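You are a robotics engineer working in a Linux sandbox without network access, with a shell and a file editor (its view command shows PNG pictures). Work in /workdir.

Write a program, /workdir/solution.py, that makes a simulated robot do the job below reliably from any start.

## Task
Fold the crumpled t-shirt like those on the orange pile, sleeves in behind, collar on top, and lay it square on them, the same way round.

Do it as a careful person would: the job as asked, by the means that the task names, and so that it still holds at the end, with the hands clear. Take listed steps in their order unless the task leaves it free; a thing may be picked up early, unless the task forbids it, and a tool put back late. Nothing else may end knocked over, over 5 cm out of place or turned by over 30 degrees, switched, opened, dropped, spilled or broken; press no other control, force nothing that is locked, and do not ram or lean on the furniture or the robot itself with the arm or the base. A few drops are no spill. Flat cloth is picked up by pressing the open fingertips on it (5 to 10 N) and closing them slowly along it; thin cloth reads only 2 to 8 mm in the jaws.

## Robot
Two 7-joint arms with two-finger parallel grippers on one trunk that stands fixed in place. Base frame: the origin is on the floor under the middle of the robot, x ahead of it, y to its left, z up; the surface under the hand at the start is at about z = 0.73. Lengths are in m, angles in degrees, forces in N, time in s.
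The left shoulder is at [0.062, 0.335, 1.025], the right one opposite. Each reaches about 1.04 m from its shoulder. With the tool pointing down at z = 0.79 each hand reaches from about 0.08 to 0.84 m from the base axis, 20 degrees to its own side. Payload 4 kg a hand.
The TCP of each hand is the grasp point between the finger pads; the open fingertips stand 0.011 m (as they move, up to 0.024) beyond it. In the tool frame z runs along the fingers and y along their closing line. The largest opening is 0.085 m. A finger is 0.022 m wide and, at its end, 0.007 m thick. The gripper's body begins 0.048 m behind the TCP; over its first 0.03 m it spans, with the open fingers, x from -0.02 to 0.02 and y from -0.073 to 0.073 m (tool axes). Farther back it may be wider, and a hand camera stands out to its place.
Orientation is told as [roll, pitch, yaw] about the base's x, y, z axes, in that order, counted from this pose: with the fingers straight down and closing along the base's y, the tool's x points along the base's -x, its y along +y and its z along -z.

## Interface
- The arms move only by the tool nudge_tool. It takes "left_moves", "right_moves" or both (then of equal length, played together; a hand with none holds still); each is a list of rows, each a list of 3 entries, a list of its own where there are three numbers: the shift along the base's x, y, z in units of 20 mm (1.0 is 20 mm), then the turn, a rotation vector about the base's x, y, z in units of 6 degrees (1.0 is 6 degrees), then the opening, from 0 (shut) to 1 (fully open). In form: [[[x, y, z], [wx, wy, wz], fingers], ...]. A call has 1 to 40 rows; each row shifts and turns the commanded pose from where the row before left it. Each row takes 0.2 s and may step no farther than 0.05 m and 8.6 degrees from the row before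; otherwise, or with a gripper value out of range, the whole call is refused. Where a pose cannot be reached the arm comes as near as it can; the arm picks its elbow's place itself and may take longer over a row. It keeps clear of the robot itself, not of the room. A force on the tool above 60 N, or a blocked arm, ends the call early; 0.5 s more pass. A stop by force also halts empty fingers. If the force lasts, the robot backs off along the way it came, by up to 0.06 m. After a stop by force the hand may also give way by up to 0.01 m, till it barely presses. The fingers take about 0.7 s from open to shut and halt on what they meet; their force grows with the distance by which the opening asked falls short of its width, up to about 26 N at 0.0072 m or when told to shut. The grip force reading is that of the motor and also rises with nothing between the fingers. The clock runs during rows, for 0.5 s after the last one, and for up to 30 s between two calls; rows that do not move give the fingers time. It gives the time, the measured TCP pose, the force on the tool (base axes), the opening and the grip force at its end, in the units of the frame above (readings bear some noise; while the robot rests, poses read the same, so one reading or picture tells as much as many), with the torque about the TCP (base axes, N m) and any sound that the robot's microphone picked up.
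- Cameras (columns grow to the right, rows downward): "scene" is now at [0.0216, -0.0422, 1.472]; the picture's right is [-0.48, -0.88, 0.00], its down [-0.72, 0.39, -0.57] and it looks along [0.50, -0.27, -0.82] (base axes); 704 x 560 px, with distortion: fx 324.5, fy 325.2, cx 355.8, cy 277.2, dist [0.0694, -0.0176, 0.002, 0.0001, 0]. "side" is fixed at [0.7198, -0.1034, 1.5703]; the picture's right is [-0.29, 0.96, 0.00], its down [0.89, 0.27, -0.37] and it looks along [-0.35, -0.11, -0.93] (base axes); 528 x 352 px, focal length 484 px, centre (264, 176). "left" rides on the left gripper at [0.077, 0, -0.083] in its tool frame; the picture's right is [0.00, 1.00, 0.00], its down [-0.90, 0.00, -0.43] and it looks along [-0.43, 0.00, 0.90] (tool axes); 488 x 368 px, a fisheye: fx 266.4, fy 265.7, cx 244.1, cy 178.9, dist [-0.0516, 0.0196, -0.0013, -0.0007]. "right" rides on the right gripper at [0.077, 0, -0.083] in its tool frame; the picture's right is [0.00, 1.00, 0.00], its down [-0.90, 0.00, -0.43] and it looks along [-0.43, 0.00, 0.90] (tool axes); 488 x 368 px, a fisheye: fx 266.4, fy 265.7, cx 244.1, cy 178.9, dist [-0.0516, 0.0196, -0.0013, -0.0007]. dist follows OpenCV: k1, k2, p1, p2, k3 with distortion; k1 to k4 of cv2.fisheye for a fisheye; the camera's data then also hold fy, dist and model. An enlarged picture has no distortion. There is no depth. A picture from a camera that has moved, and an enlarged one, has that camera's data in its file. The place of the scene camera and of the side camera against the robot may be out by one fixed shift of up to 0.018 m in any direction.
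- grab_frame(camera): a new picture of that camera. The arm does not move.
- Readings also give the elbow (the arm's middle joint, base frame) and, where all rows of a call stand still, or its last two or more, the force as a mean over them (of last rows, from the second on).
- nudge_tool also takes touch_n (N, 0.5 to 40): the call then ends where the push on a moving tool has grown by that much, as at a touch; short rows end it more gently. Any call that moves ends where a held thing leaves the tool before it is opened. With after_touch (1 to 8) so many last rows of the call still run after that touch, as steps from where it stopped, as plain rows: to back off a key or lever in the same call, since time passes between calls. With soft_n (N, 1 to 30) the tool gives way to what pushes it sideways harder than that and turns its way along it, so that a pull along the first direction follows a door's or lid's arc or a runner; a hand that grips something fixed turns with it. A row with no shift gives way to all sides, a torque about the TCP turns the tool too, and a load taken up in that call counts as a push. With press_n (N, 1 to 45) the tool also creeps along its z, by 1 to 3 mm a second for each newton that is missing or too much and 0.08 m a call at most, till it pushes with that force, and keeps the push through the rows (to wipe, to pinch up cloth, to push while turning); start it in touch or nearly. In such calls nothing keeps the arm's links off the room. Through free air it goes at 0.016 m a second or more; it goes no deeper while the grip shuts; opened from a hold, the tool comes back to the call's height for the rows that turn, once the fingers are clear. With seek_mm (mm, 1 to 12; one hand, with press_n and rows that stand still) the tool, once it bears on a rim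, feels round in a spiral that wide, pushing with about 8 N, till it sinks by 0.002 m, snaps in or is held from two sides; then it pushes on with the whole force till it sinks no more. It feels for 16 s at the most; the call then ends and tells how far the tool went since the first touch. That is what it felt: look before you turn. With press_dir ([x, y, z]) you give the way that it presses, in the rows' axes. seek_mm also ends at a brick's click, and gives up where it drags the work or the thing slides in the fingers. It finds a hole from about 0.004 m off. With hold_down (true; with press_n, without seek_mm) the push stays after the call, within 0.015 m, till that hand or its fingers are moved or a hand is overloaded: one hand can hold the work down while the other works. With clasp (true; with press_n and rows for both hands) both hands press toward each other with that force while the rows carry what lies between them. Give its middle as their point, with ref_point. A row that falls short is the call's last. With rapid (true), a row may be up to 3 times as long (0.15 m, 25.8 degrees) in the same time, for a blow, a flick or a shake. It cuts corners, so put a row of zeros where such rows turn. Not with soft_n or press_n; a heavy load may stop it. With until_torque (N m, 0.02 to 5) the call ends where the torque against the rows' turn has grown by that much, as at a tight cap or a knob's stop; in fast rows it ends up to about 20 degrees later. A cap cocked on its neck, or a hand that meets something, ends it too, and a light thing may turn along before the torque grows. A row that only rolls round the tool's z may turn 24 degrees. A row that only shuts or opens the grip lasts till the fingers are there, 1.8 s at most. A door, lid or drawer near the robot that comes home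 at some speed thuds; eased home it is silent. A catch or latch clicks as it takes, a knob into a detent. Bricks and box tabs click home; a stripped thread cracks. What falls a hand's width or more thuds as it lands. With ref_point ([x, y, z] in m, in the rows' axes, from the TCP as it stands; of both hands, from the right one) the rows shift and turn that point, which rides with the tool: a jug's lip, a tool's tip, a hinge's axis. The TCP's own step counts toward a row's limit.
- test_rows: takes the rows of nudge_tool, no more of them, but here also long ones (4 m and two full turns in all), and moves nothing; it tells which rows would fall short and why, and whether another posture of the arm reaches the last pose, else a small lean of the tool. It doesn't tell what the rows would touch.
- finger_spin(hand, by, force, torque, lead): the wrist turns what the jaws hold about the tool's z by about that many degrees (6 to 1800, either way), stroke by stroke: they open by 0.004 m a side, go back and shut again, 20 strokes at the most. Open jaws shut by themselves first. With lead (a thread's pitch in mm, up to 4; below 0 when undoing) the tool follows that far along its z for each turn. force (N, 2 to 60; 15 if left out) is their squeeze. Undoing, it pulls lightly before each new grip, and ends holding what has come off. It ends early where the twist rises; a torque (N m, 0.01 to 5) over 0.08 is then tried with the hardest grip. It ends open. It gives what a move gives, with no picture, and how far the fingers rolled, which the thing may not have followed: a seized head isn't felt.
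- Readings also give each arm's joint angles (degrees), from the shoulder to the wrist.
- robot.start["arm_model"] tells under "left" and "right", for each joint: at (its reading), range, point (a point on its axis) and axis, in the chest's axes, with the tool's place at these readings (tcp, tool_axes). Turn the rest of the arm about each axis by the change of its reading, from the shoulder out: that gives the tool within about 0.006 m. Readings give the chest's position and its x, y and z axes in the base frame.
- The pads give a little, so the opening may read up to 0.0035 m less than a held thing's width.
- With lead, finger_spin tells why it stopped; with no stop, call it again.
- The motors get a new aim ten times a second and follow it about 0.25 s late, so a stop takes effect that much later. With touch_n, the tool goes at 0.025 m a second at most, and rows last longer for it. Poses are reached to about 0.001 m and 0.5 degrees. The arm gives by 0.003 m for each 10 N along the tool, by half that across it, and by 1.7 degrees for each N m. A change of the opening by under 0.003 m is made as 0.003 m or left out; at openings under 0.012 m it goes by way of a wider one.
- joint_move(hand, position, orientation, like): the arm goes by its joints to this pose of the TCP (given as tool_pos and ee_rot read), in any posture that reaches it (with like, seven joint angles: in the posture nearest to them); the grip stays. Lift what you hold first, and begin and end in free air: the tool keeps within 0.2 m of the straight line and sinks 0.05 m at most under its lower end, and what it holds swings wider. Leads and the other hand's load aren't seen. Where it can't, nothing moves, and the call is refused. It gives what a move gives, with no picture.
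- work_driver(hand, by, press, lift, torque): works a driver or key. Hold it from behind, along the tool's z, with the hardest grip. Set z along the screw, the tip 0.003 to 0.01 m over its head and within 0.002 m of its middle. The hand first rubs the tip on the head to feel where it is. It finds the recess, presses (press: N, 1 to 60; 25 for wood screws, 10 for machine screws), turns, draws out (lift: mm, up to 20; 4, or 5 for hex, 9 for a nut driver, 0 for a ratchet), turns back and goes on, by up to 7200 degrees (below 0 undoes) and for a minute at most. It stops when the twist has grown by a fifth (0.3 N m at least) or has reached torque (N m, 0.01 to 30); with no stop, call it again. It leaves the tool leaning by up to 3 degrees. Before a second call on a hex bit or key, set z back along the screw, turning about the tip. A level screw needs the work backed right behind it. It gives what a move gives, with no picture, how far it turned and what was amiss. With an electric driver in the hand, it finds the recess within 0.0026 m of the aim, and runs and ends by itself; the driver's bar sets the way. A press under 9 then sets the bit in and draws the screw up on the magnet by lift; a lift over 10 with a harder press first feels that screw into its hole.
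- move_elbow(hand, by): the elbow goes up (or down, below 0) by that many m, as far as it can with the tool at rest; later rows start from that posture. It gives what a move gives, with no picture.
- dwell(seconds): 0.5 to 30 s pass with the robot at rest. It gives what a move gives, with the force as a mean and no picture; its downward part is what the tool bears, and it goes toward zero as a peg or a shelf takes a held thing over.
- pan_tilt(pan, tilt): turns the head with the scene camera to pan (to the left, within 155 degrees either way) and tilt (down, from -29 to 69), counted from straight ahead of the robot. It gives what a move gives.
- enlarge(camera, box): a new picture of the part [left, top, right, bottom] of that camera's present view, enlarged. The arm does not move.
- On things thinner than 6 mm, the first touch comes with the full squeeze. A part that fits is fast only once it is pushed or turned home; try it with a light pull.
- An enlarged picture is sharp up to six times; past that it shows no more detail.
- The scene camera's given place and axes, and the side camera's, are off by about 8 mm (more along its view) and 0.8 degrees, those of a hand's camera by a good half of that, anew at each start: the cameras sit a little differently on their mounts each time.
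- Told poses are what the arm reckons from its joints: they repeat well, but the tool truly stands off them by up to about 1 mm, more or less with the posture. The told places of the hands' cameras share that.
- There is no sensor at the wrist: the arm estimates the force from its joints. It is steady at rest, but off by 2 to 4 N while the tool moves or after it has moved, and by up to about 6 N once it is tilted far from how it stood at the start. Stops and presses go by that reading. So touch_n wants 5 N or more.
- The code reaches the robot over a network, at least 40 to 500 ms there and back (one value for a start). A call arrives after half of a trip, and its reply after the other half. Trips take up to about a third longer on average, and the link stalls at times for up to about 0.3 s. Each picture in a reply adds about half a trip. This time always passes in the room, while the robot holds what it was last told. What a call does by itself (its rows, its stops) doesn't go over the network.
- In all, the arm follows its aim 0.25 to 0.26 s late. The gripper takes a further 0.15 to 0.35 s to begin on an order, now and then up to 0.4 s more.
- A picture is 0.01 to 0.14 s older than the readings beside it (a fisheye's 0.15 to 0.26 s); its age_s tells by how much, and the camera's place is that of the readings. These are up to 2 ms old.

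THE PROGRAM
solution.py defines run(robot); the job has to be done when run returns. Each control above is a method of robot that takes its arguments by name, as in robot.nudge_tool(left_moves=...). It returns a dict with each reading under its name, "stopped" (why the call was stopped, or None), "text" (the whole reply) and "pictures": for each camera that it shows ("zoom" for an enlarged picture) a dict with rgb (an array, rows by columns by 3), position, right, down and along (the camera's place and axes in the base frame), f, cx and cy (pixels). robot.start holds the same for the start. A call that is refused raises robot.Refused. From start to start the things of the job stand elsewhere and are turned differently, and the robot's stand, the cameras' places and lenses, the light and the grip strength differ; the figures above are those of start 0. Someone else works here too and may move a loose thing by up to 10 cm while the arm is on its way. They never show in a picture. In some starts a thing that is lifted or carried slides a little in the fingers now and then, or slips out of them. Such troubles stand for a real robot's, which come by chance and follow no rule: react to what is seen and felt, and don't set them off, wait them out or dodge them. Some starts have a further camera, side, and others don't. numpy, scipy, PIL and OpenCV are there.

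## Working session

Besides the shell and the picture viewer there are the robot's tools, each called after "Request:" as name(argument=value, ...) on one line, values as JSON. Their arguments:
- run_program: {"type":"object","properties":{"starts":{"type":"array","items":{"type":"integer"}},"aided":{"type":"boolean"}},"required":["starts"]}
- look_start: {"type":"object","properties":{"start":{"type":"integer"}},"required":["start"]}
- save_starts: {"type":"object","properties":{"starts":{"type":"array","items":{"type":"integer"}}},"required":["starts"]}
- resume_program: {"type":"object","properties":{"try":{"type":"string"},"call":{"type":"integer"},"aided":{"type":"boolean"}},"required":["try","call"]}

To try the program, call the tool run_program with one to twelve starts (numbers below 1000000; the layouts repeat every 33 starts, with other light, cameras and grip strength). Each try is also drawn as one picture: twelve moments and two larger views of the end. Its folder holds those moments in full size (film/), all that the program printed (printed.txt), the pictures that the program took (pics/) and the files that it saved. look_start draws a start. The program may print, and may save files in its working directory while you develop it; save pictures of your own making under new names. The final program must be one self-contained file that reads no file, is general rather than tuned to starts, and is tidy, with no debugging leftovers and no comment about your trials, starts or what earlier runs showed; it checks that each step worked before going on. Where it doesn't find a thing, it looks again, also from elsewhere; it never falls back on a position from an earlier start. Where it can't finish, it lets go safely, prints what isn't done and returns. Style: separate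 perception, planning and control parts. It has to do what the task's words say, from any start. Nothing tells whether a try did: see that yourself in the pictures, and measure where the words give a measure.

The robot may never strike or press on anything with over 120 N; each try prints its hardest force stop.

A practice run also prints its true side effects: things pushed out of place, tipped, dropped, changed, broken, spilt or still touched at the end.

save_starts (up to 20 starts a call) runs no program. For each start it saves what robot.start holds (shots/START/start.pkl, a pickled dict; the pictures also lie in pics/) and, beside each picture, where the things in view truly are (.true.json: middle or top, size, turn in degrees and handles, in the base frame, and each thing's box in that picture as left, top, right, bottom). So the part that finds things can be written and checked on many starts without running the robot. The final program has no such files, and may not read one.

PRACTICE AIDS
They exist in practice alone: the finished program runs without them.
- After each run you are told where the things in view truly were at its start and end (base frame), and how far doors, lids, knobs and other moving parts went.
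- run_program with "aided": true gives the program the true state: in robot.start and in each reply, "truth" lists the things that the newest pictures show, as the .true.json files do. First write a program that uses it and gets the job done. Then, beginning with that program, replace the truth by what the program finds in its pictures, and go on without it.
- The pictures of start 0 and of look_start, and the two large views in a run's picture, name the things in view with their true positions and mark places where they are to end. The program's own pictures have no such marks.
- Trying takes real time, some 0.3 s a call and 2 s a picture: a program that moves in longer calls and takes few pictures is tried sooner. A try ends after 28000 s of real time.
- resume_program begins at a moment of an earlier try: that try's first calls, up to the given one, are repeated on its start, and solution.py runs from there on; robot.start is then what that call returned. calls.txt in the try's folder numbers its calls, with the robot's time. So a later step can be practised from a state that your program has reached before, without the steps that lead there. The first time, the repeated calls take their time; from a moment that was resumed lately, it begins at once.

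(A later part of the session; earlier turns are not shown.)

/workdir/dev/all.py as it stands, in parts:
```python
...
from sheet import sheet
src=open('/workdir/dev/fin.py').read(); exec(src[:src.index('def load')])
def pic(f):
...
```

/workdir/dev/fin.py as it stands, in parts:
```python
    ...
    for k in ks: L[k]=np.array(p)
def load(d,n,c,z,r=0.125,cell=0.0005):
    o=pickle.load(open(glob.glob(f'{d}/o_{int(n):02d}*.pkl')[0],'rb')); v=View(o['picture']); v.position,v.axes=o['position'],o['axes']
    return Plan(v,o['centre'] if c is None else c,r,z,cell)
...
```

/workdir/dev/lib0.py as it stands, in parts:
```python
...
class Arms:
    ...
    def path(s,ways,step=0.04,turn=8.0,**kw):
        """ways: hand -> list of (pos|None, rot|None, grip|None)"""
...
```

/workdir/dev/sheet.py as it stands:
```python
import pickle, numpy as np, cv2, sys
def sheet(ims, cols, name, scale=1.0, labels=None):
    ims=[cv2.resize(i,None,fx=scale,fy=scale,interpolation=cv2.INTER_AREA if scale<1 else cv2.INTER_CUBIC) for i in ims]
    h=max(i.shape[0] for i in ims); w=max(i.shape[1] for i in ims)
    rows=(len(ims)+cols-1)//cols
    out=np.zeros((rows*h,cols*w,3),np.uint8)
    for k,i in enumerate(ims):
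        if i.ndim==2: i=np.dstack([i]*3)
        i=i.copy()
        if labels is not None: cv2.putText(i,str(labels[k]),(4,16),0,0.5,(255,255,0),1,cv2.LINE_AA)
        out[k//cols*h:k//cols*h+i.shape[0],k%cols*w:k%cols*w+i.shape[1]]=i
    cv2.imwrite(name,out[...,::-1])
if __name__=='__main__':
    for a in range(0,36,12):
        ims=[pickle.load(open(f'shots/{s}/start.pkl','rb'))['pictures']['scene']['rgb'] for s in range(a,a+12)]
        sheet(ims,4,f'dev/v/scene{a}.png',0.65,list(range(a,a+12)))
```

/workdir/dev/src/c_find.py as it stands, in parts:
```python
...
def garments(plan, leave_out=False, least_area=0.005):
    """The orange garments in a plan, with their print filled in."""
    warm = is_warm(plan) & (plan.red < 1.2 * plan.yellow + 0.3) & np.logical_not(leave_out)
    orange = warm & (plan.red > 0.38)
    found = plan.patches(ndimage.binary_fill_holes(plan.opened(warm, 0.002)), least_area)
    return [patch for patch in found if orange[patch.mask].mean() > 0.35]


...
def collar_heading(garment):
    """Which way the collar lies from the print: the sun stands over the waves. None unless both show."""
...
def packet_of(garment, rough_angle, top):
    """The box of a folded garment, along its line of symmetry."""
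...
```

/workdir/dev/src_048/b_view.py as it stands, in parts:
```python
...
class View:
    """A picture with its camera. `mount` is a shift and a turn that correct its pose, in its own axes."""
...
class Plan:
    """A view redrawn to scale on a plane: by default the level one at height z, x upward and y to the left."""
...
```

View /workdir/dev/v/a.png

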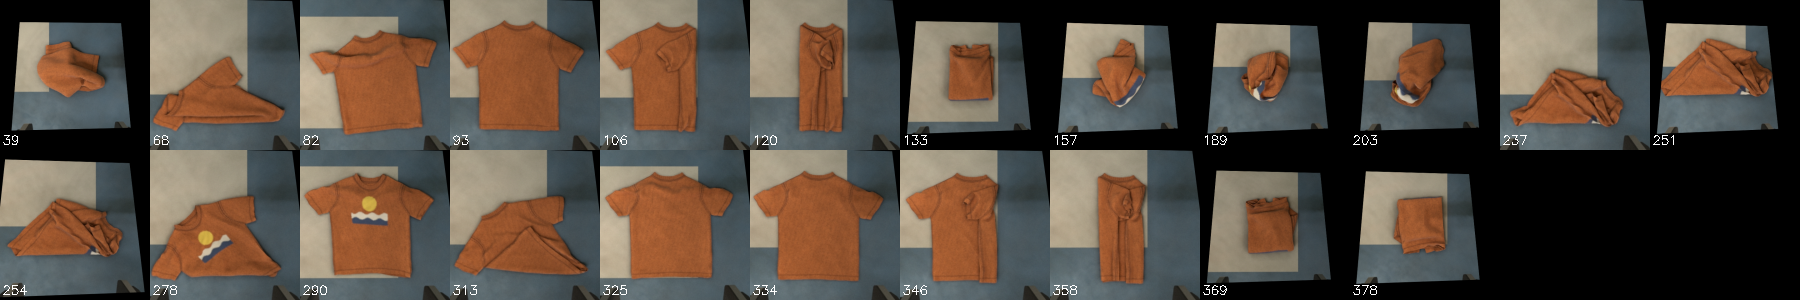

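```bash
cd /workdir && sed -n 700,1060p solution.py
```

```text
    """Both hands holding cloth, `span` apart on a frame's v axis. `grips` has each one's yaw and lean in the frame."""
    return {hand: tip_pose(hand, at_height(frame.world((0, SIDE[hand] * span / 2)), z), yaw + frame.angle, 0.0,
                           lean @ frame.axes) for hand, (yaw, lean) in grips.items()}


def laying(start, end, depth, z_end):
    """(place, height) stations that lay down cloth which hangs `depth` deep, drawing it from `start` to `end`."""
    return [(start + (end - start) * share, z_end + (TABLE_Z + depth - z_end) * height)
            for share, height in ((0.0, 1.1), (0.1, 0.93), (0.38, 0.62), (0.68, 0.27), (0.9, 0.06), (1.0, 0.0))]


def folding(spots, ends, z_end):
    """The arcs that carry pinched cloth over to `ends`, a little slack so that what lies flat stays put."""
    steps = []
    for turn in np.linspace(0, np.pi, 8)[1:]:
        steps.append({})
        for hand, spot in spots.items():
            chord = ends[hand] - spot.xy
            z = TABLE_Z + 0.004 + (z_end - TABLE_Z - 0.004) * turn / np.pi + 0.35 * length(chord) * np.sin(turn)
            steps[-1][hand] = tip_pose(hand, at_height(spot.xy + chord * (1 - np.cos(turn)) / 2, z),
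                                       spot.yaw, 0.0, spot.lean)
    return steps


def fold_grip(pitch, tilt):
    """Yaw and lean of a hand on a fold along v: tilted to the right, then pitched about the fold, untwisted."""
    fingers = Rotation.from_euler("xy", [-tilt, -pitch], degrees=True).apply([0.0, 0.0, -1.0])
    return 90 - 2 * np.degrees(np.arctan(np.tan(np.radians([pitch, tilt]) / 2).prod())), lean_of(fingers)


def reaching_grip(frame, z, span):
    """The grip with which the left hand reaches its end of a fold, as little tilted as may be; or None."""
    for tilt in range(39, 76, 4):
        for pitch in range(30, 73, 3):
            yaw, lean = fold_grip(pitch, tilt)
            pose = Pose(at_height(frame.world((0, span / 2)), z), yaw + frame.angle, lean @ frame.axes, 0.0)
            if within_reach("left", pose.moved(-TIP * pose.fingers)):
                return yaw, lean
    return None


def stacking(pile, span):
    """The way over the pile for hands that hold a packet by its fold: its collar comes down at the far edge first.
    Where the left hand can't reach that far, the packet is laid aslant and then swung round that hand."""
    pivot = pile.frame.world((0.013 - pile.size[0] / 2, span / 2 + 0.002))

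    def place(slant, along, up):
        angle = pile.frame.angle + slant
        return Frame(Frame(pivot, angle).world((along, -span / 2)), angle), pile.top + up, span

    slant = next((slant for slant in range(0, 35, 2) if reaching_grip(*place(slant, 0.168, 0.18))), 35)
    stations = (0.168, 0.225), (0.168, 0.18), (0.135, 0.15), (0.085, 0.115), (0.045, 0.075), (0.017, 0.04), (0, 0.024)
    places = [place(slant, *station) for station in stations] + [place(slant / 2, 0, 0.024), place(0, 0, 0.024)]
    return [pair(*spot, {"left": reaching_grip(*spot) or fold_grip(60, 55), "right": fold_grip(25, 12)})
            for spot in places]


def stroke(lie):
    """Where to press on a shirt on the pile and where to take that place, so that the cloth is drawn, not pushed."""
    shift = lie.frame.local(lie.goal.world((0.002, 0)))
    if lie.creases > 0.7:
        shift[0] = max(shift[0], 0.008)
    place = np.array([np.copysign(0.025, shift[0] + 0.004), 0])
    return lie.frame.world(place), lie.frame.world(place + shift + 0.006 * unit(heading(shift)))


# ---------------------------------------------------------------- control

READY = {"left": tip_pose("left", [0.36, 0.29, 0.97], 180, 1.0),
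         "right": tip_pose("right", [0.44, -0.2, 0.97], 190, 1.0)}
PARKED = {"left": tip_pose("left", [0.27, 0.38, 0.93], 180, 1.0),
          "right": tip_pose("right", [0.28, -0.33, 0.93], 180, 1.0)}
CLEAR_Z = TABLE_Z + 0.14                # fingertips this high pass over the pile and all else on the table


class Setback(Exception):
    """A step did not turn out as it should."""


class Arms:
    """Moves the two hands and keeps their latest readings."""

    def __init__(self, robot):
        self.robot = robot
        self.reading = robot.start
        self.opening = {hand: self.gap(hand) / JAW if self.gap(hand) > 0.012 else 0.0 for hand in HANDS}

    def gap(self, hand):
        return min(float(self.reading[f"{hand}_finger_gap"]), JAW)

    def pose(self, hand):
        position = np.array(self.reading[f"{hand}_tool_pos"], float)
        rotation = Rotation.from_euler("xyz", self.reading[f"{hand}_ee_rot"], degrees=True)
        lean = lean_of(rotation.apply([0.0, 0.0, -1.0]))
        swing = Pose(position, 0.0, lean, 0.0).rotation
        yaw, middle = (swing.inv() * rotation).as_euler("zyx", degrees=True)[0], easy_yaw(hand, position)
        return Pose(position, middle + wrap(yaw - middle), lean, self.opening[hand])

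    def play(self, tracks, **options):
        """Runs through the poses, a row each. False if the robot stopped on the way."""
        rows = {}
        for hand, track in tracks.items():
            rows[hand] = [[((b.position - a.position) / 0.02).tolist(),
                           ((b.rotation * a.rotation.inv()).as_rotvec(degrees=True) / 6).tolist(),
                           float(b.opening)] for a, b in zip([self.pose(hand)] + track, track)]
        for first in range(0, max(map(len, rows.values())), 40):
            moves = {f"{hand}_moves": rows[hand][first:first + 40] for hand in rows}
            try:
                self.reading = self.robot.nudge_tool(**moves, **options)
            except self.robot.Refused as refusal:
                raise Setback(f"a move was refused ({refusal})") from None
            for hand in rows:
                self.opening[hand] = moves[f"{hand}_moves"][-1][2]
            if self.reading["stopped"]:
                return False
        return True

    def follow(self, steps, stride=0.045):
        """Moves hands together through steps that give a pose for each. True if they got to the last one."""
        tracks = {hand: [self.pose(hand)] for hand in steps[0]}
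        for step, row in zip(steps, np.broadcast_to(stride, len(steps))):
            legs = {hand: (tracks[hand][-1], step[hand]) for hand in tracks}
            count = max(max(length(b.position - a.position) / row, a.turn_to(b) / 7.8) for a, b in legs.values())
            count = max(1, int(np.ceil(count)))
            for hand, (a, b) in legs.items():
                tracks[hand] += [a.toward(b, (i + 1) / count) for i in range(count)]
        finished = self.play({hand: track[1:] for hand, track in tracks.items()})
        return finished and all(length(self.pose(hand).position - pose.position) < 0.015
                                for hand, pose in steps[-1].items())

    def holding(self, hand):
        return self.opening[hand] == 0 and self.gap(hand) > 0.0012

    def swing_to(self, hand, pose, swivel=0.0):
        """Goes to a pose in free air by the joints, which undoes the drift of the elbow and the twist of the wrist.
        The elbow ends up, turned inward by `swivel`."""
        azimuth, sign = easy_yaw(hand, pose.position) - 180, -SIDE[hand]
        joints = [sign * azimuth + 0.7 * swivel, 25, swivel, 90, -0.4 * swivel, 65,
                  sign * (pose.yaw - azimuth - 180) + 0.4 * swivel]
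        try:
            self.reading = self.robot.joint_move(hand=hand, position=pose.position.tolist(), like=joints,
                                                 orientation=pose.rotation.as_euler("xyz", degrees=True).tolist())
        except self.robot.Refused:
            return False
        return not self.reading["stopped"]

    def go(self, poses):
        """Takes empty hands through free air; where the straight way fails, by way of their ready posture."""
        if self.follow([poses]):
            return
        for hand, pose in poses.items():
            if length(self.pose(hand).position - pose.position) > 0.01:
                self.rise([hand])
                if not (self.swing_to(hand, READY[hand]) and self.follow([{hand: pose}])):
                    raise Setback(f"the {hand} hand cannot get to {pose.position.round(2)}")

    def aim_camera(self, pose):
        """Takes the right hand to a pose for a look. By the pile, its elbow has to keep in from the wall."""
        self.rise(["right"])
        if not self.swing_to("right", pose, np.interp(pose.position[1], [-0.3, -0.15], [25, 8])):
            self.go({"right": pose})
        if self.opening["right"] < 1:
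            self.follow([{"right": pose}])

    def rise(self, hands):
        """Lifts low fingertips straight up, clear of what is on the table."""
        lifts = {hand: CLEAR_Z - self.pose(hand).tip[2] for hand in hands}
        poses = {hand: shifted(hand, self.pose(hand), [0, 0, lift]) for hand, lift in lifts.items() if lift > 0.01}
        if poses:
            self.follow([poses])

    def park(self, hands=HANDS):
        """Takes hands out of the way of the work and of the head's view."""
        self.rise(HANDS)
        for hand in hands:
            if hand == "left":
                self.go({hand: PARKED[hand]})
            if hand == "right" or abs(self.reading["left_joint angles"][2]) > 40:
                self.swing_to(hand, PARKED[hand])

    def grip_rows(self, hand, openings):
        """Rows that only work the fingers. A tiny shift keeps each from waiting for them."""
        pose = self.pose(hand)
        return [replace(pose, opening=opening).moved([0.0001 * (k % 2), 0, 0])
                for k, opening in enumerate(openings, 1)]

    def touch(self, spots):
        """Brings the fingertips down onto the cloth."""
        self.go({hand: spot.pose(hand, 0.075) for hand, spot in spots.items()})
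        self.follow([{hand: spot.pose(hand, above) for hand, spot in spots.items()} for above in (0.025, 0.005)],
                    stride=[0.04, 0.012])
        if any(length(self.pose(hand).tip[:2] - spot.xy) > 0.006 for hand, spot in spots.items()):
            raise Setback("a hand did not get to the cloth")

    def slide(self, spots, ends):
        """Presses the fingertips on the cloth and draws it along the table."""
        self.touch(spots)
        poses = {hand: self.pose(hand) for hand in spots}
        shares = np.r_[0, 0, 0, np.linspace(0.05, 1, 10), 1]
        self.play({hand: [pose.moved(at_height((ends[hand] - spots[hand].xy) * share, 0)) for share in shares]
                   for hand, pose in poses.items()}, press_n=5)

    def spin(self, spot, end, by):
        """Presses the right fingertips on the cloth and turns it on the table, taking it to `end`."""
        self.touch({"right": spot})
        pose, shares = self.pose("right"), np.r_[0, 0, 0, 0, np.linspace(0, 1, 4 + int(abs(by) / 7)), 1]
        self.play({"right": [replace(pose, yaw=pose.yaw + by * share).moved(at_height((end - spot.xy) * share, 0))
                             for share in shares]}, press_n=4.5)

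    def pinch(self, spots):
        """Presses the open fingertips on the cloth and closes them along it."""
        self.touch(spots)
        shares = np.array([1, 1, 0.72, 0.45, 0, 0, 0, 0])
        self.play({hand: self.grip_rows(hand, spot.opening * shares) for hand, spot in spots.items()}, press_n=6)
        self.check_hold(spots)

    def check_hold(self, hands):
        for hand in hands:
            if not self.holding(hand):
                raise Setback(f"the {hand} hand holds no cloth")

    def grasp(self, hand, pose):
        """Closes the fingers on cloth that hangs free. True if they hold some."""
        self.follow([{hand: pose.moved(-0.06 * pose.fingers)}, {hand: pose}], stride=[0.04, 0.02])
        self.play({hand: self.grip_rows(hand, [0.6, 0.3, 0, 0, 0, 0, 0])})
        return self.holding(hand)

    def carry(self, steps, stride=0.04):
        """Moves hands that hold cloth."""
        arrived = self.follow(steps, stride)
        self.check_hold(steps[0])
        if not arrived:
            raise Setback(f"a carry was cut short ({self.reading['stopped'] or 'out of reach'})")

    def release(self, hands, onward=(0.0, 0.0), opening=0.38):
        """Opens the fingers a little, and leaves along `onward` so that the pinched edge falls flat."""
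        tracks = {hand: self.grip_rows(hand, [opening] * 4) for hand in hands}
        for hand, track in tracks.items():
            track += [shifted(hand, track[-1], at_height(share * np.asarray(onward), rise))
                      for share, rise in ((0.5, 0.012), (1, 0.035), (1, 0.07))]
        self.follow([dict(zip(tracks, poses)) for poses in zip(*tracks.values())])


class Eyes:
    """Takes pictures, bringing the head or a hand to where it has to."""

    def __init__(self, arms):
        self.arms, self.robot = arms, arms.robot
        self.mounts = {}

    def view(self, camera, close_on=None):
        """A camera's present view, enlarged round some points if they are given."""
        mount = self.mounts.get(camera, np.zeros(6))
        view = View(self.robot.grab_frame(camera=camera)["pictures"][camera], mount)
        if close_on is None:
            return view
        return View(self.robot.enlarge(camera=camera, box=view.box_round(close_on))["pictures"]["zoom"], mount)

    def whole_table(self, pan):
        self.arms.reading = self.robot.pan_tilt(pan=pan, tilt=52)
        return Plan(self.view("scene"), (0.6, 0.0), 0.75, TABLE_Z + 0.015, 0.002)

    def from_above(self, centre, reach, z):
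        """A sharp plan of a level square, as the right hand sees it from straight above."""
        place = at_height(centre - 0.035 * unit(easy_yaw("right", centre) - 180), z + 0.16 + 1.1 * reach)
        self.arms.aim_camera(camera_pose(place, at_height(centre, z), 180.0))
        corners = [at_height(centre + reach * np.array([a, b]), z) for a in (-1, 1) for b in (-1, 1)]
        return Plan(self.view("right", corners), centre, reach, z, reach / 260)

    def sun_from(self, guess, offset, yaw, aside=0.0):
        """The sun of a print that is about at `guess`, or None. The right hand's camera stands off it by `offset`,
        and aims `aside` to the left of it."""
        self.arms.aim_camera(camera_pose(guess + at_height(offset, 0.3), guess + [0, aside, 0], yaw))
        suns = [sun for sun in map(sun_on, garments(Plan(self.view("right"), guess, 0.15, guess[2]))) if sun]
        return min(suns, key=lambda sun: length(sun.centre - guess[:2]), default=None)

    def calibrate(self, guess):
        """Views a print's sun from several sides, to learn how the right camera sits. Gives the sun's place."""
        stands = (((-0.05, 0.17), 190, 0.15), ((-0.05, 0.06), 190, -0.13), ((-0.05, 0.09), 255), ((-0.04, 0.02), 125),
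                  ((-0.03, 0.0), 180))
        suns = [sun for sun in (self.sun_from(guess, *stand) for stand in stands) if sun]
        if len(suns) < 4:
            raise Setback("the pile's print is not in sight")
        sightings = [(sun.plan.view.picture, sun.plan.view.project(sun.ray[1])) for sun in suns]
        place, mount, misfit = locate_and_calibrate(sightings, guess)
        if misfit > 2.5:
            raise Setback("the views of the pile disagree")
        self.mounts["right"] = mount
        return place

    def printed_garment(self, near, z):
        """The garment or pile near a place that shows a print, from straight above."""
        for _ in range(2):
            found = [patch for patch in garments(self.from_above(near, 0.15, z)) if collar_heading(patch) is not None]
            if not found:
                raise Setback("no print shows on the pile")
            garment = min(found, key=lambda patch: length(patch.centre - near))
            if length(garment.centre - near) < 0.035:
                break
            near = garment.centre
        return garment

    def height_of_print(self, garment):
        """The height of a garment's print, from a second view."""
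        first = sun_on(garment)
        second = self.sun_from(first.ray[1], (-0.05, 0.15), 190)
        if second is None:
            raise Setback("no print shows on the pile")
        return crossing([first.ray, second.ray])[2]


# ---------------------------------------------------------------- the job

MOST_STEPS = 72
MOST_SETBACKS = 8       # in a row
STEPS_TO_REDO = 14      # a shirt is taken off the pile again only with this many steps in hand
FIRST_BAR = 0.8         # a lay with a larger flaw is redone; later lays may come nearer to the limit, 1
PANS = (-8, -35, 25)    # where the head looks for things, in this order
DRAW = 0.11             # how far beyond the site the shirt is laid, to be drawn back by its hem


class Stage(IntEnum):
    SPREAD, RIGHT_SIDE, LEFT_SIDE, HEM, TURN, STACK = range(6)


class Job:
    """The steps of the job, each of which looks at what the one before it left."""

    def __init__(self, robot):
        self.arms = Arms(robot)
        self.eyes = Eyes(self.arms)
        self.pile = self.site = None
        self.stage = Stage.SPREAD
        self.next_end = None    # where an end of the shirt was last laid down
        self.shakes = 0         # how often in a row it has been spread by its shoulders
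        self.hangs = 0          # how often in a row it has been spread by a diagonal
        self.facing = 0.0       # about where the collar end of the folded shirt points

    def survey(self):
        """Finds the pile and a place to work."""
        for hand in HANDS:
            self.arms.follow([{hand: replace(self.arms.pose(hand), position=READY[hand].position)}])
            if not self.arms.swing_to(hand, READY[hand]):
                raise Setback(f"the {hand} arm cannot move")
        self.arms.park()
        for pan in PANS:
            plan = self.eyes.whole_table(pan)
            clothes = garments(plan)
            for garment in sorted(clothes, key=lambda patch: (collar_heading(patch) is None, patch.centre[1])):
                if self.learn_pile(plan.view.shifted(garment.centre, plan.z, TABLE_Z + 0.04)):
                    self.site = choose_site(self.pile, *free_table(plan, clothes))
                    return
            self.arms.park()
        raise Setback("the pile is not in sight")

    def learn_pile(self, near):
        """Looks closely at what lies at a place. If it is the pile, measures it and returns True."""
        z = TABLE_Z + 0.06
        try:
            sun = sun_on(self.eyes.printed_garment(near, z))
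            sun = self.eyes.calibrate(at_height(sun.centre, z))
```

```bash
cd /workdir && sed -n 1060,1390p solution.py
```

```text
            sun = self.eyes.calibrate(at_height(sun.centre, z))
            self.measure_pile(sun[:2], sun[2])
        except Setback as reason:
            print(f"Looking further, as {reason}.")
            return False
        return True

    def measure_pile(self, near, top):
        garment = self.eyes.printed_garment(near, top - 0.008)
        pile = packet_of(garment, collar_heading(garment), top)
        if not pile.is_tidy:
            raise Setback("no neat pile shows")
        self.pile = pile

    def check_pile(self):
        """Measures the pile once more, as it may have been moved."""
        try:
            self.measure_pile(self.pile.frame.origin, self.pile.top)
        except Setback:
            self.survey()

    def pile_is_covered(self):
        """Whether cloth lies on top of the pile."""
        found = garments(self.eyes.from_above(self.pile.frame.origin, 0.15, self.pile.top + 0.015))
        if not found:
            return False
        garment = min(found, key=lambda patch: length(patch.centre - self.pile.frame.origin))
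        return collar_heading(garment) is None or self.eyes.height_of_print(garment) > self.pile.top + 0.01

    def shirt_in(self, plan, margin=0.013):
        """The loose shirt in a plan, or None. The pile is left out, with a margin round its foot and its top."""
        top = plan.view.shifted(plan.grid, plan.z, self.pile.top + margin / 2)
        found = garments(plan, np.minimum(self.pile.distance(top), self.pile.distance(plan.grid)) < margin)
        return max(found, key=lambda patch: patch.area) if found else None

    def find_shirt(self):
        """Roughly where the loose shirt lies on the table, or None."""
        self.arms.park()
        shirts = (self.shirt_in(self.eyes.whole_table(pan), 0.035) for pan in PANS)
        return next((shirt.centre for shirt in shirts if shirt), None)

    def look_at_shirt(self, near, reach, z=TABLE_Z + 0.003):
        """The loose shirt from above, whole. The hand goes no nearer to the wall than the pile is."""
        for _ in range(3):
            near = np.array([near[0], max(near[1], self.pile.frame.origin[1])])
            shirt = self.shirt_in(self.eyes.from_above(near, reach, z))
            if shirt is None:
                break
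            if np.abs(shirt.points - near).max() < reach - 0.005:
                return shirt
            near, reach = (shirt.points.min(0) + shirt.points.max(0)) / 2, min(reach + 0.04, 0.25)
        raise Setback("the shirt is not in sight as a whole")

    def look_down(self, uv, reach, z=TABLE_Z + 0.003):
        """Clears the left hand away and looks at a place of the site."""
        self.arms.park(["left"])
        return self.look_at_shirt(self.site.world(uv), reach, z)

    def look_anew(self):
        """Searches for the loose shirt. If it lies on the pile or against it, takes it away from there."""
        near = self.find_shirt()
        if near is None:
            if not self.pile_is_covered():
                raise Setback("the shirt is nowhere in sight")
            return self.spread_diagonal(Spot(self.pile.frame.world((0.03, 0)), 180, z=self.pile.top + 0.008))
        shirt = self.look_at_shirt(near, 0.16)
        if self.pile.distance(shirt.points).min() < 0.03:
            return self.spread_diagonal(end_spot(shirt, shirt.farthest(self.pile.corner(0, -1))))
        return shirt

    def hang_up(self, spot):
        """Lifts the shirt clear of the table by one spot. Gives the place and the yaw of the hand."""
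        self.arms.pinch({"right": spot})
        hook = at_height(self.site.world((0.1, -0.14)), TABLE_Z + 0.55)
        yaw = easy_yaw("right", hook) + 45
        self.arms.carry([{"right": tip_pose("right", at_height(spot.xy, spot.z + 0.12), spot.yaw, 0.0)},
                         {"right": tip_pose("right", at_height((spot.xy + hook[:2]) / 2, spot.z + 0.36), yaw, 0.0)},
                         {"right": tip_pose("right", hook, yaw, 0.0)}], stride=0.045)
        return hook, yaw

    def sight_lowest(self, hook, yaw):
        """Turns the hanging shirt. The rays to its lowest tip and to the cloth above that, turned back to yaw 0."""
        self.arms.carry([{"right": tip_pose("right", hook, yaw, 0.0)}])
        view = self.eyes.view("left")
        upright = [[0, hook[1], 0], [0, 0, 1], [1, 0, 0]]
        seen = lowest_tip(Plan(view, (TABLE_Z + 0.29, hook[0]), 0.2, cell=0.0015, plane=upright))
        if seen is None:
            raise Setback("no shirt hangs from the right hand")
        return [turned(np.array([view.position, point]), hook, -yaw) for point in seen]

    def take_lowest(self, hook, yaw):
        """Turns the shirt's lowest tip toward the left hand and takes it. Gives the length between the hands."""
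        self.arms.follow([{"left": tip_pose("left", hook + [-0.05, 0.32, -0.33], 230, 1.0, (0, -25))}])
        middle = easy_yaw("right", hook)
        for deeper in (0.0, 0.01):
            self.arms.go({"left": tip_pose("left", hook + [0, 0.19, -0.385], 270, 1.0, (0, -65))})
            sights = [self.sight_lowest(hook, yaw), self.sight_lowest(hook, yaw - np.copysign(90, yaw - middle))]
            tip, bulk = (crossing(rays) for rays in zip(*sights))
            yaw = middle + np.clip(wrap(90 - heading(tip - bulk) - middle), -135, 135)
            eye, seen = self.sight_lowest(hook, yaw)[0]
            tip = eye + (seen - eye) * ((tip - eye) @ (seen - eye)) / length(seen - eye) ** 2
            place = turned(tip, hook, yaw) + [0, -0.015 - deeper, 0.008 + deeper]
            if self.arms.grasp("left", tip_pose("left", place, 270, 1.0, (0, -65))):
                return length(self.arms.pose("left").position - hook)
        raise Setback("the left hand misses the shirt's lowest tip")

    def spread_diagonal(self, spot):
        """Hangs the shirt by one spot, takes its far end too, and lays it out between them."""
        self.next_end = None
        hook, yaw = self.hang_up(spot)
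        span = self.take_lowest(hook, yaw)
        grips = {"left": (270, (0, -25)), "right": (200, (0, 0))}
        left, right = (self.arms.pose(hand).tip for hand in HANDS)
        yaw = (self.arms.pose("right").yaw + 200) / 2
        halfway = {"left": tip_pose("left", left + [0.05, 0.13, 0.09], 270, 0.0, (0, -45)),
                   "right": tip_pose("right", right + [0.05, -0.03, -0.1], yaw, 0.0)}
        stations = laying(self.site.world((0.34, 0)), self.site.world((0.05, 0)), 0.27, TABLE_Z + 0.012)
        self.arms.carry([halfway] + [pair(Frame(place, 0), z, span, grips) for place, z in stations], stride=0.045)
        self.next_end = self.arms.pose("right" if span > 0.345 else "left").tip[:2]
        self.arms.release(HANDS, (-0.02, 0))
        return self.look_down((0.16, 0), 0.24)

    def spread_by_shoulders(self, holds):
        """Lifts the shirt by both shoulders, lets it hang open and draws it out beyond the site, collar last."""
        self.next_end = None
        (left, left_uv), (right, right_uv) = holds["left"], holds["right"]
        middle, angle = (left + right) / 2, wrap(heading(left - right) - 90)
        yaws = {hand: nearest_yaw(hand, holds[hand][0], 90 + angle / 2) - angle / 2 for hand in HANDS}
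        self.arms.pinch({hand: Spot(holds[hand][0], yaws[hand] + angle) for hand in HANDS})
        (depth, v), span = (left_uv + right_uv) / 2, length(left_uv - right_uv)
        last_angle, grips = wrap(heading(left_uv - right_uv) - 90), {hand: (yaws[hand], (0, 0)) for hand in HANDS}
        stations = laying(self.site.world((DRAW - 0.05, v)), self.site.world((DRAW + depth, v)), depth + 0.015,
                          TABLE_Z + 0.014)
        self.arms.carry([pair(Frame(middle, angle), TABLE_Z + 0.07, length(left - right), grips),
                         pair(Frame((middle + stations[0][0]) / 2, angle / 2), TABLE_Z + 0.24, span, grips)]
                        + [pair(Frame(place, last_angle), z, span, grips) for place, z in stations])
        self.arms.release(HANDS, (0.03, 0))
        return self.look_down((DRAW + 0.16, 0), 0.24)

    def draw_by_hem(self, layout):
        """Draws the shirt onto the site by its hem, which unrolls a tucked collar and takes out pleats."""
        frame, spots, ends = layout.frame, {}, {}
        for hand, side in SIDE.items():
            place = layout.inside_edge((0, side * 0.095), np.array([1.0, 0]), 0.022)
            spots[hand], ends[hand] = Spot(place, 180 + frame.angle, opening=0.25), self.site.world(frame.local(place))
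        self.arms.slide(spots, ends)
        return self.look_down((0.17, 0), 0.24)

    def spread(self, shirt):
        """One step toward a shirt that lies flat on its face."""
        layout, face_up = fit_pattern(shirt), sun_on(shirt) is not None
        if (not face_up and layout.shows_hem(1) and layout.shows_hem(-1) and abs(wrap(layout.frame.angle)) < 20
                and self.site.local(layout.frame.origin)[0] > DRAW / 2):
            return self.draw_by_hem(layout)
        holds = None if face_up and layout.half_shown(1) > 0.85 else upper_holds(layout, self.shakes == 1)
        if holds and self.shakes < (1 if face_up else 3):
            self.shakes, self.hangs = self.shakes + 1, 0
            return self.spread_by_shoulders(holds)
        self.shakes, self.hangs = 0, self.hangs + 1
        spot = hanging_spot(layout, self.next_end)
        if self.hangs % 3 == 0:
            spot = end_spot(shirt, shirt.farthest(spot.xy))
        return self.spread_diagonal(spot)

    def fold_side(self, shirt, hand):
        """Folds a side and its sleeve onto the back: `hand` takes the cuff, the other one the hem's corner.
        The second crease makes up for the first. The hands stop short by what the pinches have gathered."""
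        layout, side, other = fit_pattern(shirt), SIDE[hand], HANDS[1 - HANDS.index(hand)]
        frame, inward = layout.frame, np.array([0.0, -side])
        cuff = layout.inside_edge(CUFF_MIDDLE * [1, side], inward, 0.011)
        seam = frame.local(layout.inside_edge((0.06, side * HEM_CORNER[1]), inward, 0.011))[1]
        corner = layout.inside_edge((0, seam), np.array([1.0, 0]), 0.016)
        spots = {hand: Spot(cuff, 180 + frame.angle), other: Spot(corner, 180 + frame.angle, 12 * frame.axes[0])}
        creases = np.full(2, (self.pile.size[1] - 0.018) / 2)
        if hand == "left":
            creases += np.clip(creases + borders(shirt, frame, [0.25, 0.05])[0], -0.01, 0.01)
        travel = {hand: 2 * (side * frame.local(cuff)[1] - creases[0]) - 0.037,
                  other: 2 * (HEM_CORNER[1] - creases[1]) - 0.05}
        ends = {name: spot.xy + travel[name] * inward @ frame.axes for name, spot in spots.items()}
        self.arms.pinch(spots)
        self.arms.carry(folding(spots, ends, TABLE_Z + 0.02), stride=0.03)
        self.arms.release(HANDS, 0.02 * inward @ frame.axes, 0.45)
        return self.look_down((0.17, 0), 0.24)

    def fold_hem(self, shirt):
        """Folds the lower half of the strip onto the back."""
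        strip = packet_of(shirt, self.site.angle, TABLE_Z)
        layout = Layout(shirt, Frame(strip.corner(-1, 0), strip.frame.angle))
        frame, spots, ends = layout.frame, {}, {}
        for (hand, side), border in zip(SIDE.items(), borders(shirt, frame, [0.03])[::-1, 0]):
            v = side * max(side * border - 0.02, 0.052)
            place = layout.inside_edge((0, v), np.array([1.0, 0]), 0.012)
            spots[hand] = Spot(place, 180 + side * 90 + frame.angle, -side * 15 * frame.axes[1])
            ends[hand] = frame.world((strip.size[0] - 0.028, v))
        self.arms.pinch(spots)
        self.arms.carry(folding(spots, ends, TABLE_Z + 0.03), stride=0.03)
        self.arms.release(HANDS, 0.02 * frame.axes[0], 0.5)
        self.facing = frame.angle
        return self.look_down((0.25, 0), 0.16, TABLE_Z + 0.012)

    def turn_round(self, shirt):
        """Spins the packet on the table until its collar end is toward the robot."""
        packet = packet_of(shirt, self.facing, TABLE_Z)
        by, hub = wrap(270 - packet.frame.angle) - 90, np.array([0.045 - packet.size[0] / 2, 0])
        place, end = packet.frame.world(hub), self.site.world((0.16, 0) - hub)
        yaw = nearest_yaw("right", place, packet.frame.angle + by / 2) - by / 2
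        self.arms.spin(Spot(place, yaw, opening=1.0), end, by + np.copysign(6, by))
        self.facing = packet.frame.angle + by
        return self.look_down((0.16, 0), 0.16, TABLE_Z + 0.012)

    def stack(self, shirt):
        """Lifts the packet by its fold and lays it on the pile, face up."""
        packet = packet_of(shirt, self.facing, TABLE_Z)
        self.check_pile()
        self.arms.aim_camera(READY["right"])
        layout = Layout(shirt, Frame(packet.corner(-1, 0), wrap(packet.frame.angle - 180)))
        span, grips = max(packet.size[1] - 0.04, 0.104), {"left": fold_grip(0, 35), "right": fold_grip(0, 4)}
        left, right = (layout.inside_edge((0, side * span / 2), np.array([-1.0, 0]), 0.008) for side in (1, -1))
        frame = Frame((left + right) / 2, layout.frame.angle)
        self.arms.pinch({hand: Spot(place, yaw + frame.angle, lean @ frame.axes, 0.45)
                         for place, (hand, (yaw, lean)) in zip((left, right), grips.items())})
        lifting = [pair(Frame(frame.world((u, 0)), frame.angle), TABLE_Z + z, span + 0.003, grips) for u, z in
                   ((0, 0.03), (-0.01, 0.09), (-0.03, 0.145), (-0.05, 0.195), (-0.05, 0.26))]
        steps = stacking(self.pile, span + 0.003)
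        self.arms.carry(lifting + steps, stride=[0.03] * len(lifting) + [0.04] + [0.025] * (len(steps) - 1))
        self.arms.release(HANDS, -0.03 * self.pile.frame.axes[0], 0.45)
        self.arms.park(["left"])

    def square_up(self, bar):
        """Strokes the shirt on the pile smooth and into place. Gives the flaw that is then seen."""
        for tolerance in (0.007, 0.012, 0.016, None):
            garment = self.eyes.printed_garment(self.pile.frame.origin, self.pile.top + 0.015)
            lie = lie_of(garment, self.pile)
            if tolerance is None or lie.misfit > 0.06 or (lie.flaw < bar and lie.misfit < tolerance):
                break
            place, end = stroke(lie)
            self.arms.spin(Spot(place, 180, opening=1.0, z=self.pile.top + 0.008), end,
                           wrap(lie.goal.angle - lie.frame.angle))
        return lie.flaw if 0.01 < self.eyes.height_of_print(garment) - self.pile.top < 0.045 else np.inf

    def is_ready_for(self, stage, shirt):
        """Whether the shirt lies as it has to for a stage of the work.
        It is folded narrower than the pile, as it widens a little while it hangs."""
        width = self.pile.size[1] - 0.012
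        if stage == Stage.SPREAD:
            return True
        if collar_heading(shirt) is not None:
            return False
        if stage in (Stage.RIGHT_SIDE, Stage.LEFT_SIDE):
            layout = fit_pattern(shirt)
            placed = abs(wrap(layout.frame.angle)) < 15 and length(layout.frame.origin - self.site.origin) < DRAW / 2
            right = layout.is_flat(-1) if stage == Stage.RIGHT_SIDE else layout.is_folded(-1, width / 2)
            return placed and right and layout.is_flat(1)
        packet = packet_of(shirt, self.site.angle if stage == Stage.HEM else self.facing, TABLE_Z)
        if stage == Stage.STACK and abs(wrap(packet.frame.angle - 180)) > 22:
            return False
        strip, folded = (PATTERN[:, 0].max() + 0.012, width - 0.001), (self.pile.size[0] + 0.008, width + 0.003)
        size = strip if stage == Stage.HEM else folded
        return packet.is_tidy and bool(np.all(np.abs(packet.size - size) < [0.022, 0.012]))

    def let_go(self):
        """Frees the hands without dropping the shirt: what hangs is laid down on the site first."""
        shut = [hand for hand in HANDS if self.arms.opening[hand] == 0]
        carriers = [hand for hand in shut if self.arms.holding(hand) and self.arms.pose(hand).tip[2] > TABLE_Z + 0.05]
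        carrier = carriers[-1] if carriers else None
        if others := [hand for hand in shut if hand != carrier]:
            self.arms.release(others)
        if carrier:
            self.arms.park([hand for hand in HANDS if hand != carrier])
            stations = laying(self.site.world((0.3, 0)), self.site.world((0.05, 0)),
                              self.arms.pose(carrier).tip[2] - TABLE_Z, TABLE_Z + 0.03)
            self.arms.follow([{carrier: tip_pose(carrier, at_height(xy, z), 180, 0.0)} for xy, z in stations[1:]])
            self.next_end = self.arms.pose(carrier).tip[:2]
            self.arms.release([carrier])

    def work(self):
        """Goes through the stages. One that miscarries is done again, or the shirt is spread out anew.
        True once the shirt has been seen to lie square on the pile."""
        steps = {Stage.SPREAD: self.spread, Stage.RIGHT_SIDE: lambda shirt: self.fold_side(shirt, "right"),
                 Stage.LEFT_SIDE: lambda shirt: self.fold_side(shirt, "left"), Stage.HEM: self.fold_hem,
                 Stage.TURN: self.turn_round, Stage.STACK: self.stack}
        shirt, setbacks, bar = None, 0, FIRST_BAR
        for steps_left in range(MOST_STEPS, 0, -1):
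            try:
                self.let_go()
                if self.site is None:
                    self.survey()
                shirt = shirt or self.look_anew()
                choices = Stage(min(self.stage + 1, Stage.STACK)), self.stage, Stage.SPREAD
                self.stage = next(stage for stage in choices if self.is_ready_for(stage, shirt))
                shirt, setbacks = steps[self.stage](shirt), 0
                if self.stage == Stage.STACK:
                    flaw = self.square_up(bar)
                    if flaw < bar or steps_left < STEPS_TO_REDO:
                        return flaw < 1
                    bar = min(bar + 0.1, 1.0)
                    raise Setback("the shirt does not lie neatly on the pile")
            except Setback as reason:
                shirt, setbacks = None, setbacks + 1
                if setbacks > MOST_SETBACKS:
                    print(f"Giving up, as {reason}.")
                    break
                print(f"Trying again, as {reason}.")
        return False

    def leave(self):
        """Ends with the hands empty and clear of everything."""
        try:
            self.let_go()
            self.arms.park()
        except Setback as reason:
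            print(f"The hands are not parked, as {reason}.")


def run(robot):
    job = Job(robot)
    try:
        done = job.work()
    finally:
        job.leave()
    if done:
        print("The shirt lies folded on the pile.")
    else:
        left = ", ".join(stage.name.lower().replace("_", " ") for stage in Stage if stage >= job.stage)
        print(f"Not done: the shirt does not lie neatly on the pile. Steps left: {left}.")
```

```bash
cd /workdir && cat > dev/c642.py <<'E'
import sys,glob,cv2,json,numpy as np
sys.path.insert(0,'/workdir/dev')
from sheet import sheet
src=open('/workdir/dev/fin.py').read(); exec(src[:src.index('def load')])
def pic(f):
    d=json.load(open(f[:-3]+'json')); d['rgb']=cv2.imread(f)[...,::-1]; return d
d='/workdir/runs/049_start642'
mount=np.array([-0.00083232,0.00051141,0.00191427,0.00061185,0.00051544,0.00075335])
v=View(pic(d+'/pics/133_zoom.png'),mount)
p=Plan(v,v.position[:2]+[0.035,0],0.16,0.742,0.16/260); g=max(garments(p),key=lambda g:g.area)
k=packet_of(g,0.0,0.73); print(k.size,k.bulge,k.is_tidy,k.frame.angle,collar_heading(g))
num=lambda f:int(f.split('/')[-1].split('_')[0])
ims=[]
for f in sorted(glob.glob(d+'/pics/*left.png'),key=num):
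    if 133<num(f)<240:
        im=cv2.resize(cv2.imread(f)[...,::-1],(366,276)).copy(); cv2.putText(im,str(num(f)),(4,268),0,0.6,(255,255,255),1); ims.append(im)
sheet(ims,5,'/workdir/dev/v/a.png',1)
E
python3 dev/c642.py
```

```text
[0.17535157 0.137     ] 0.003459642170583782 True 0.0 None
```

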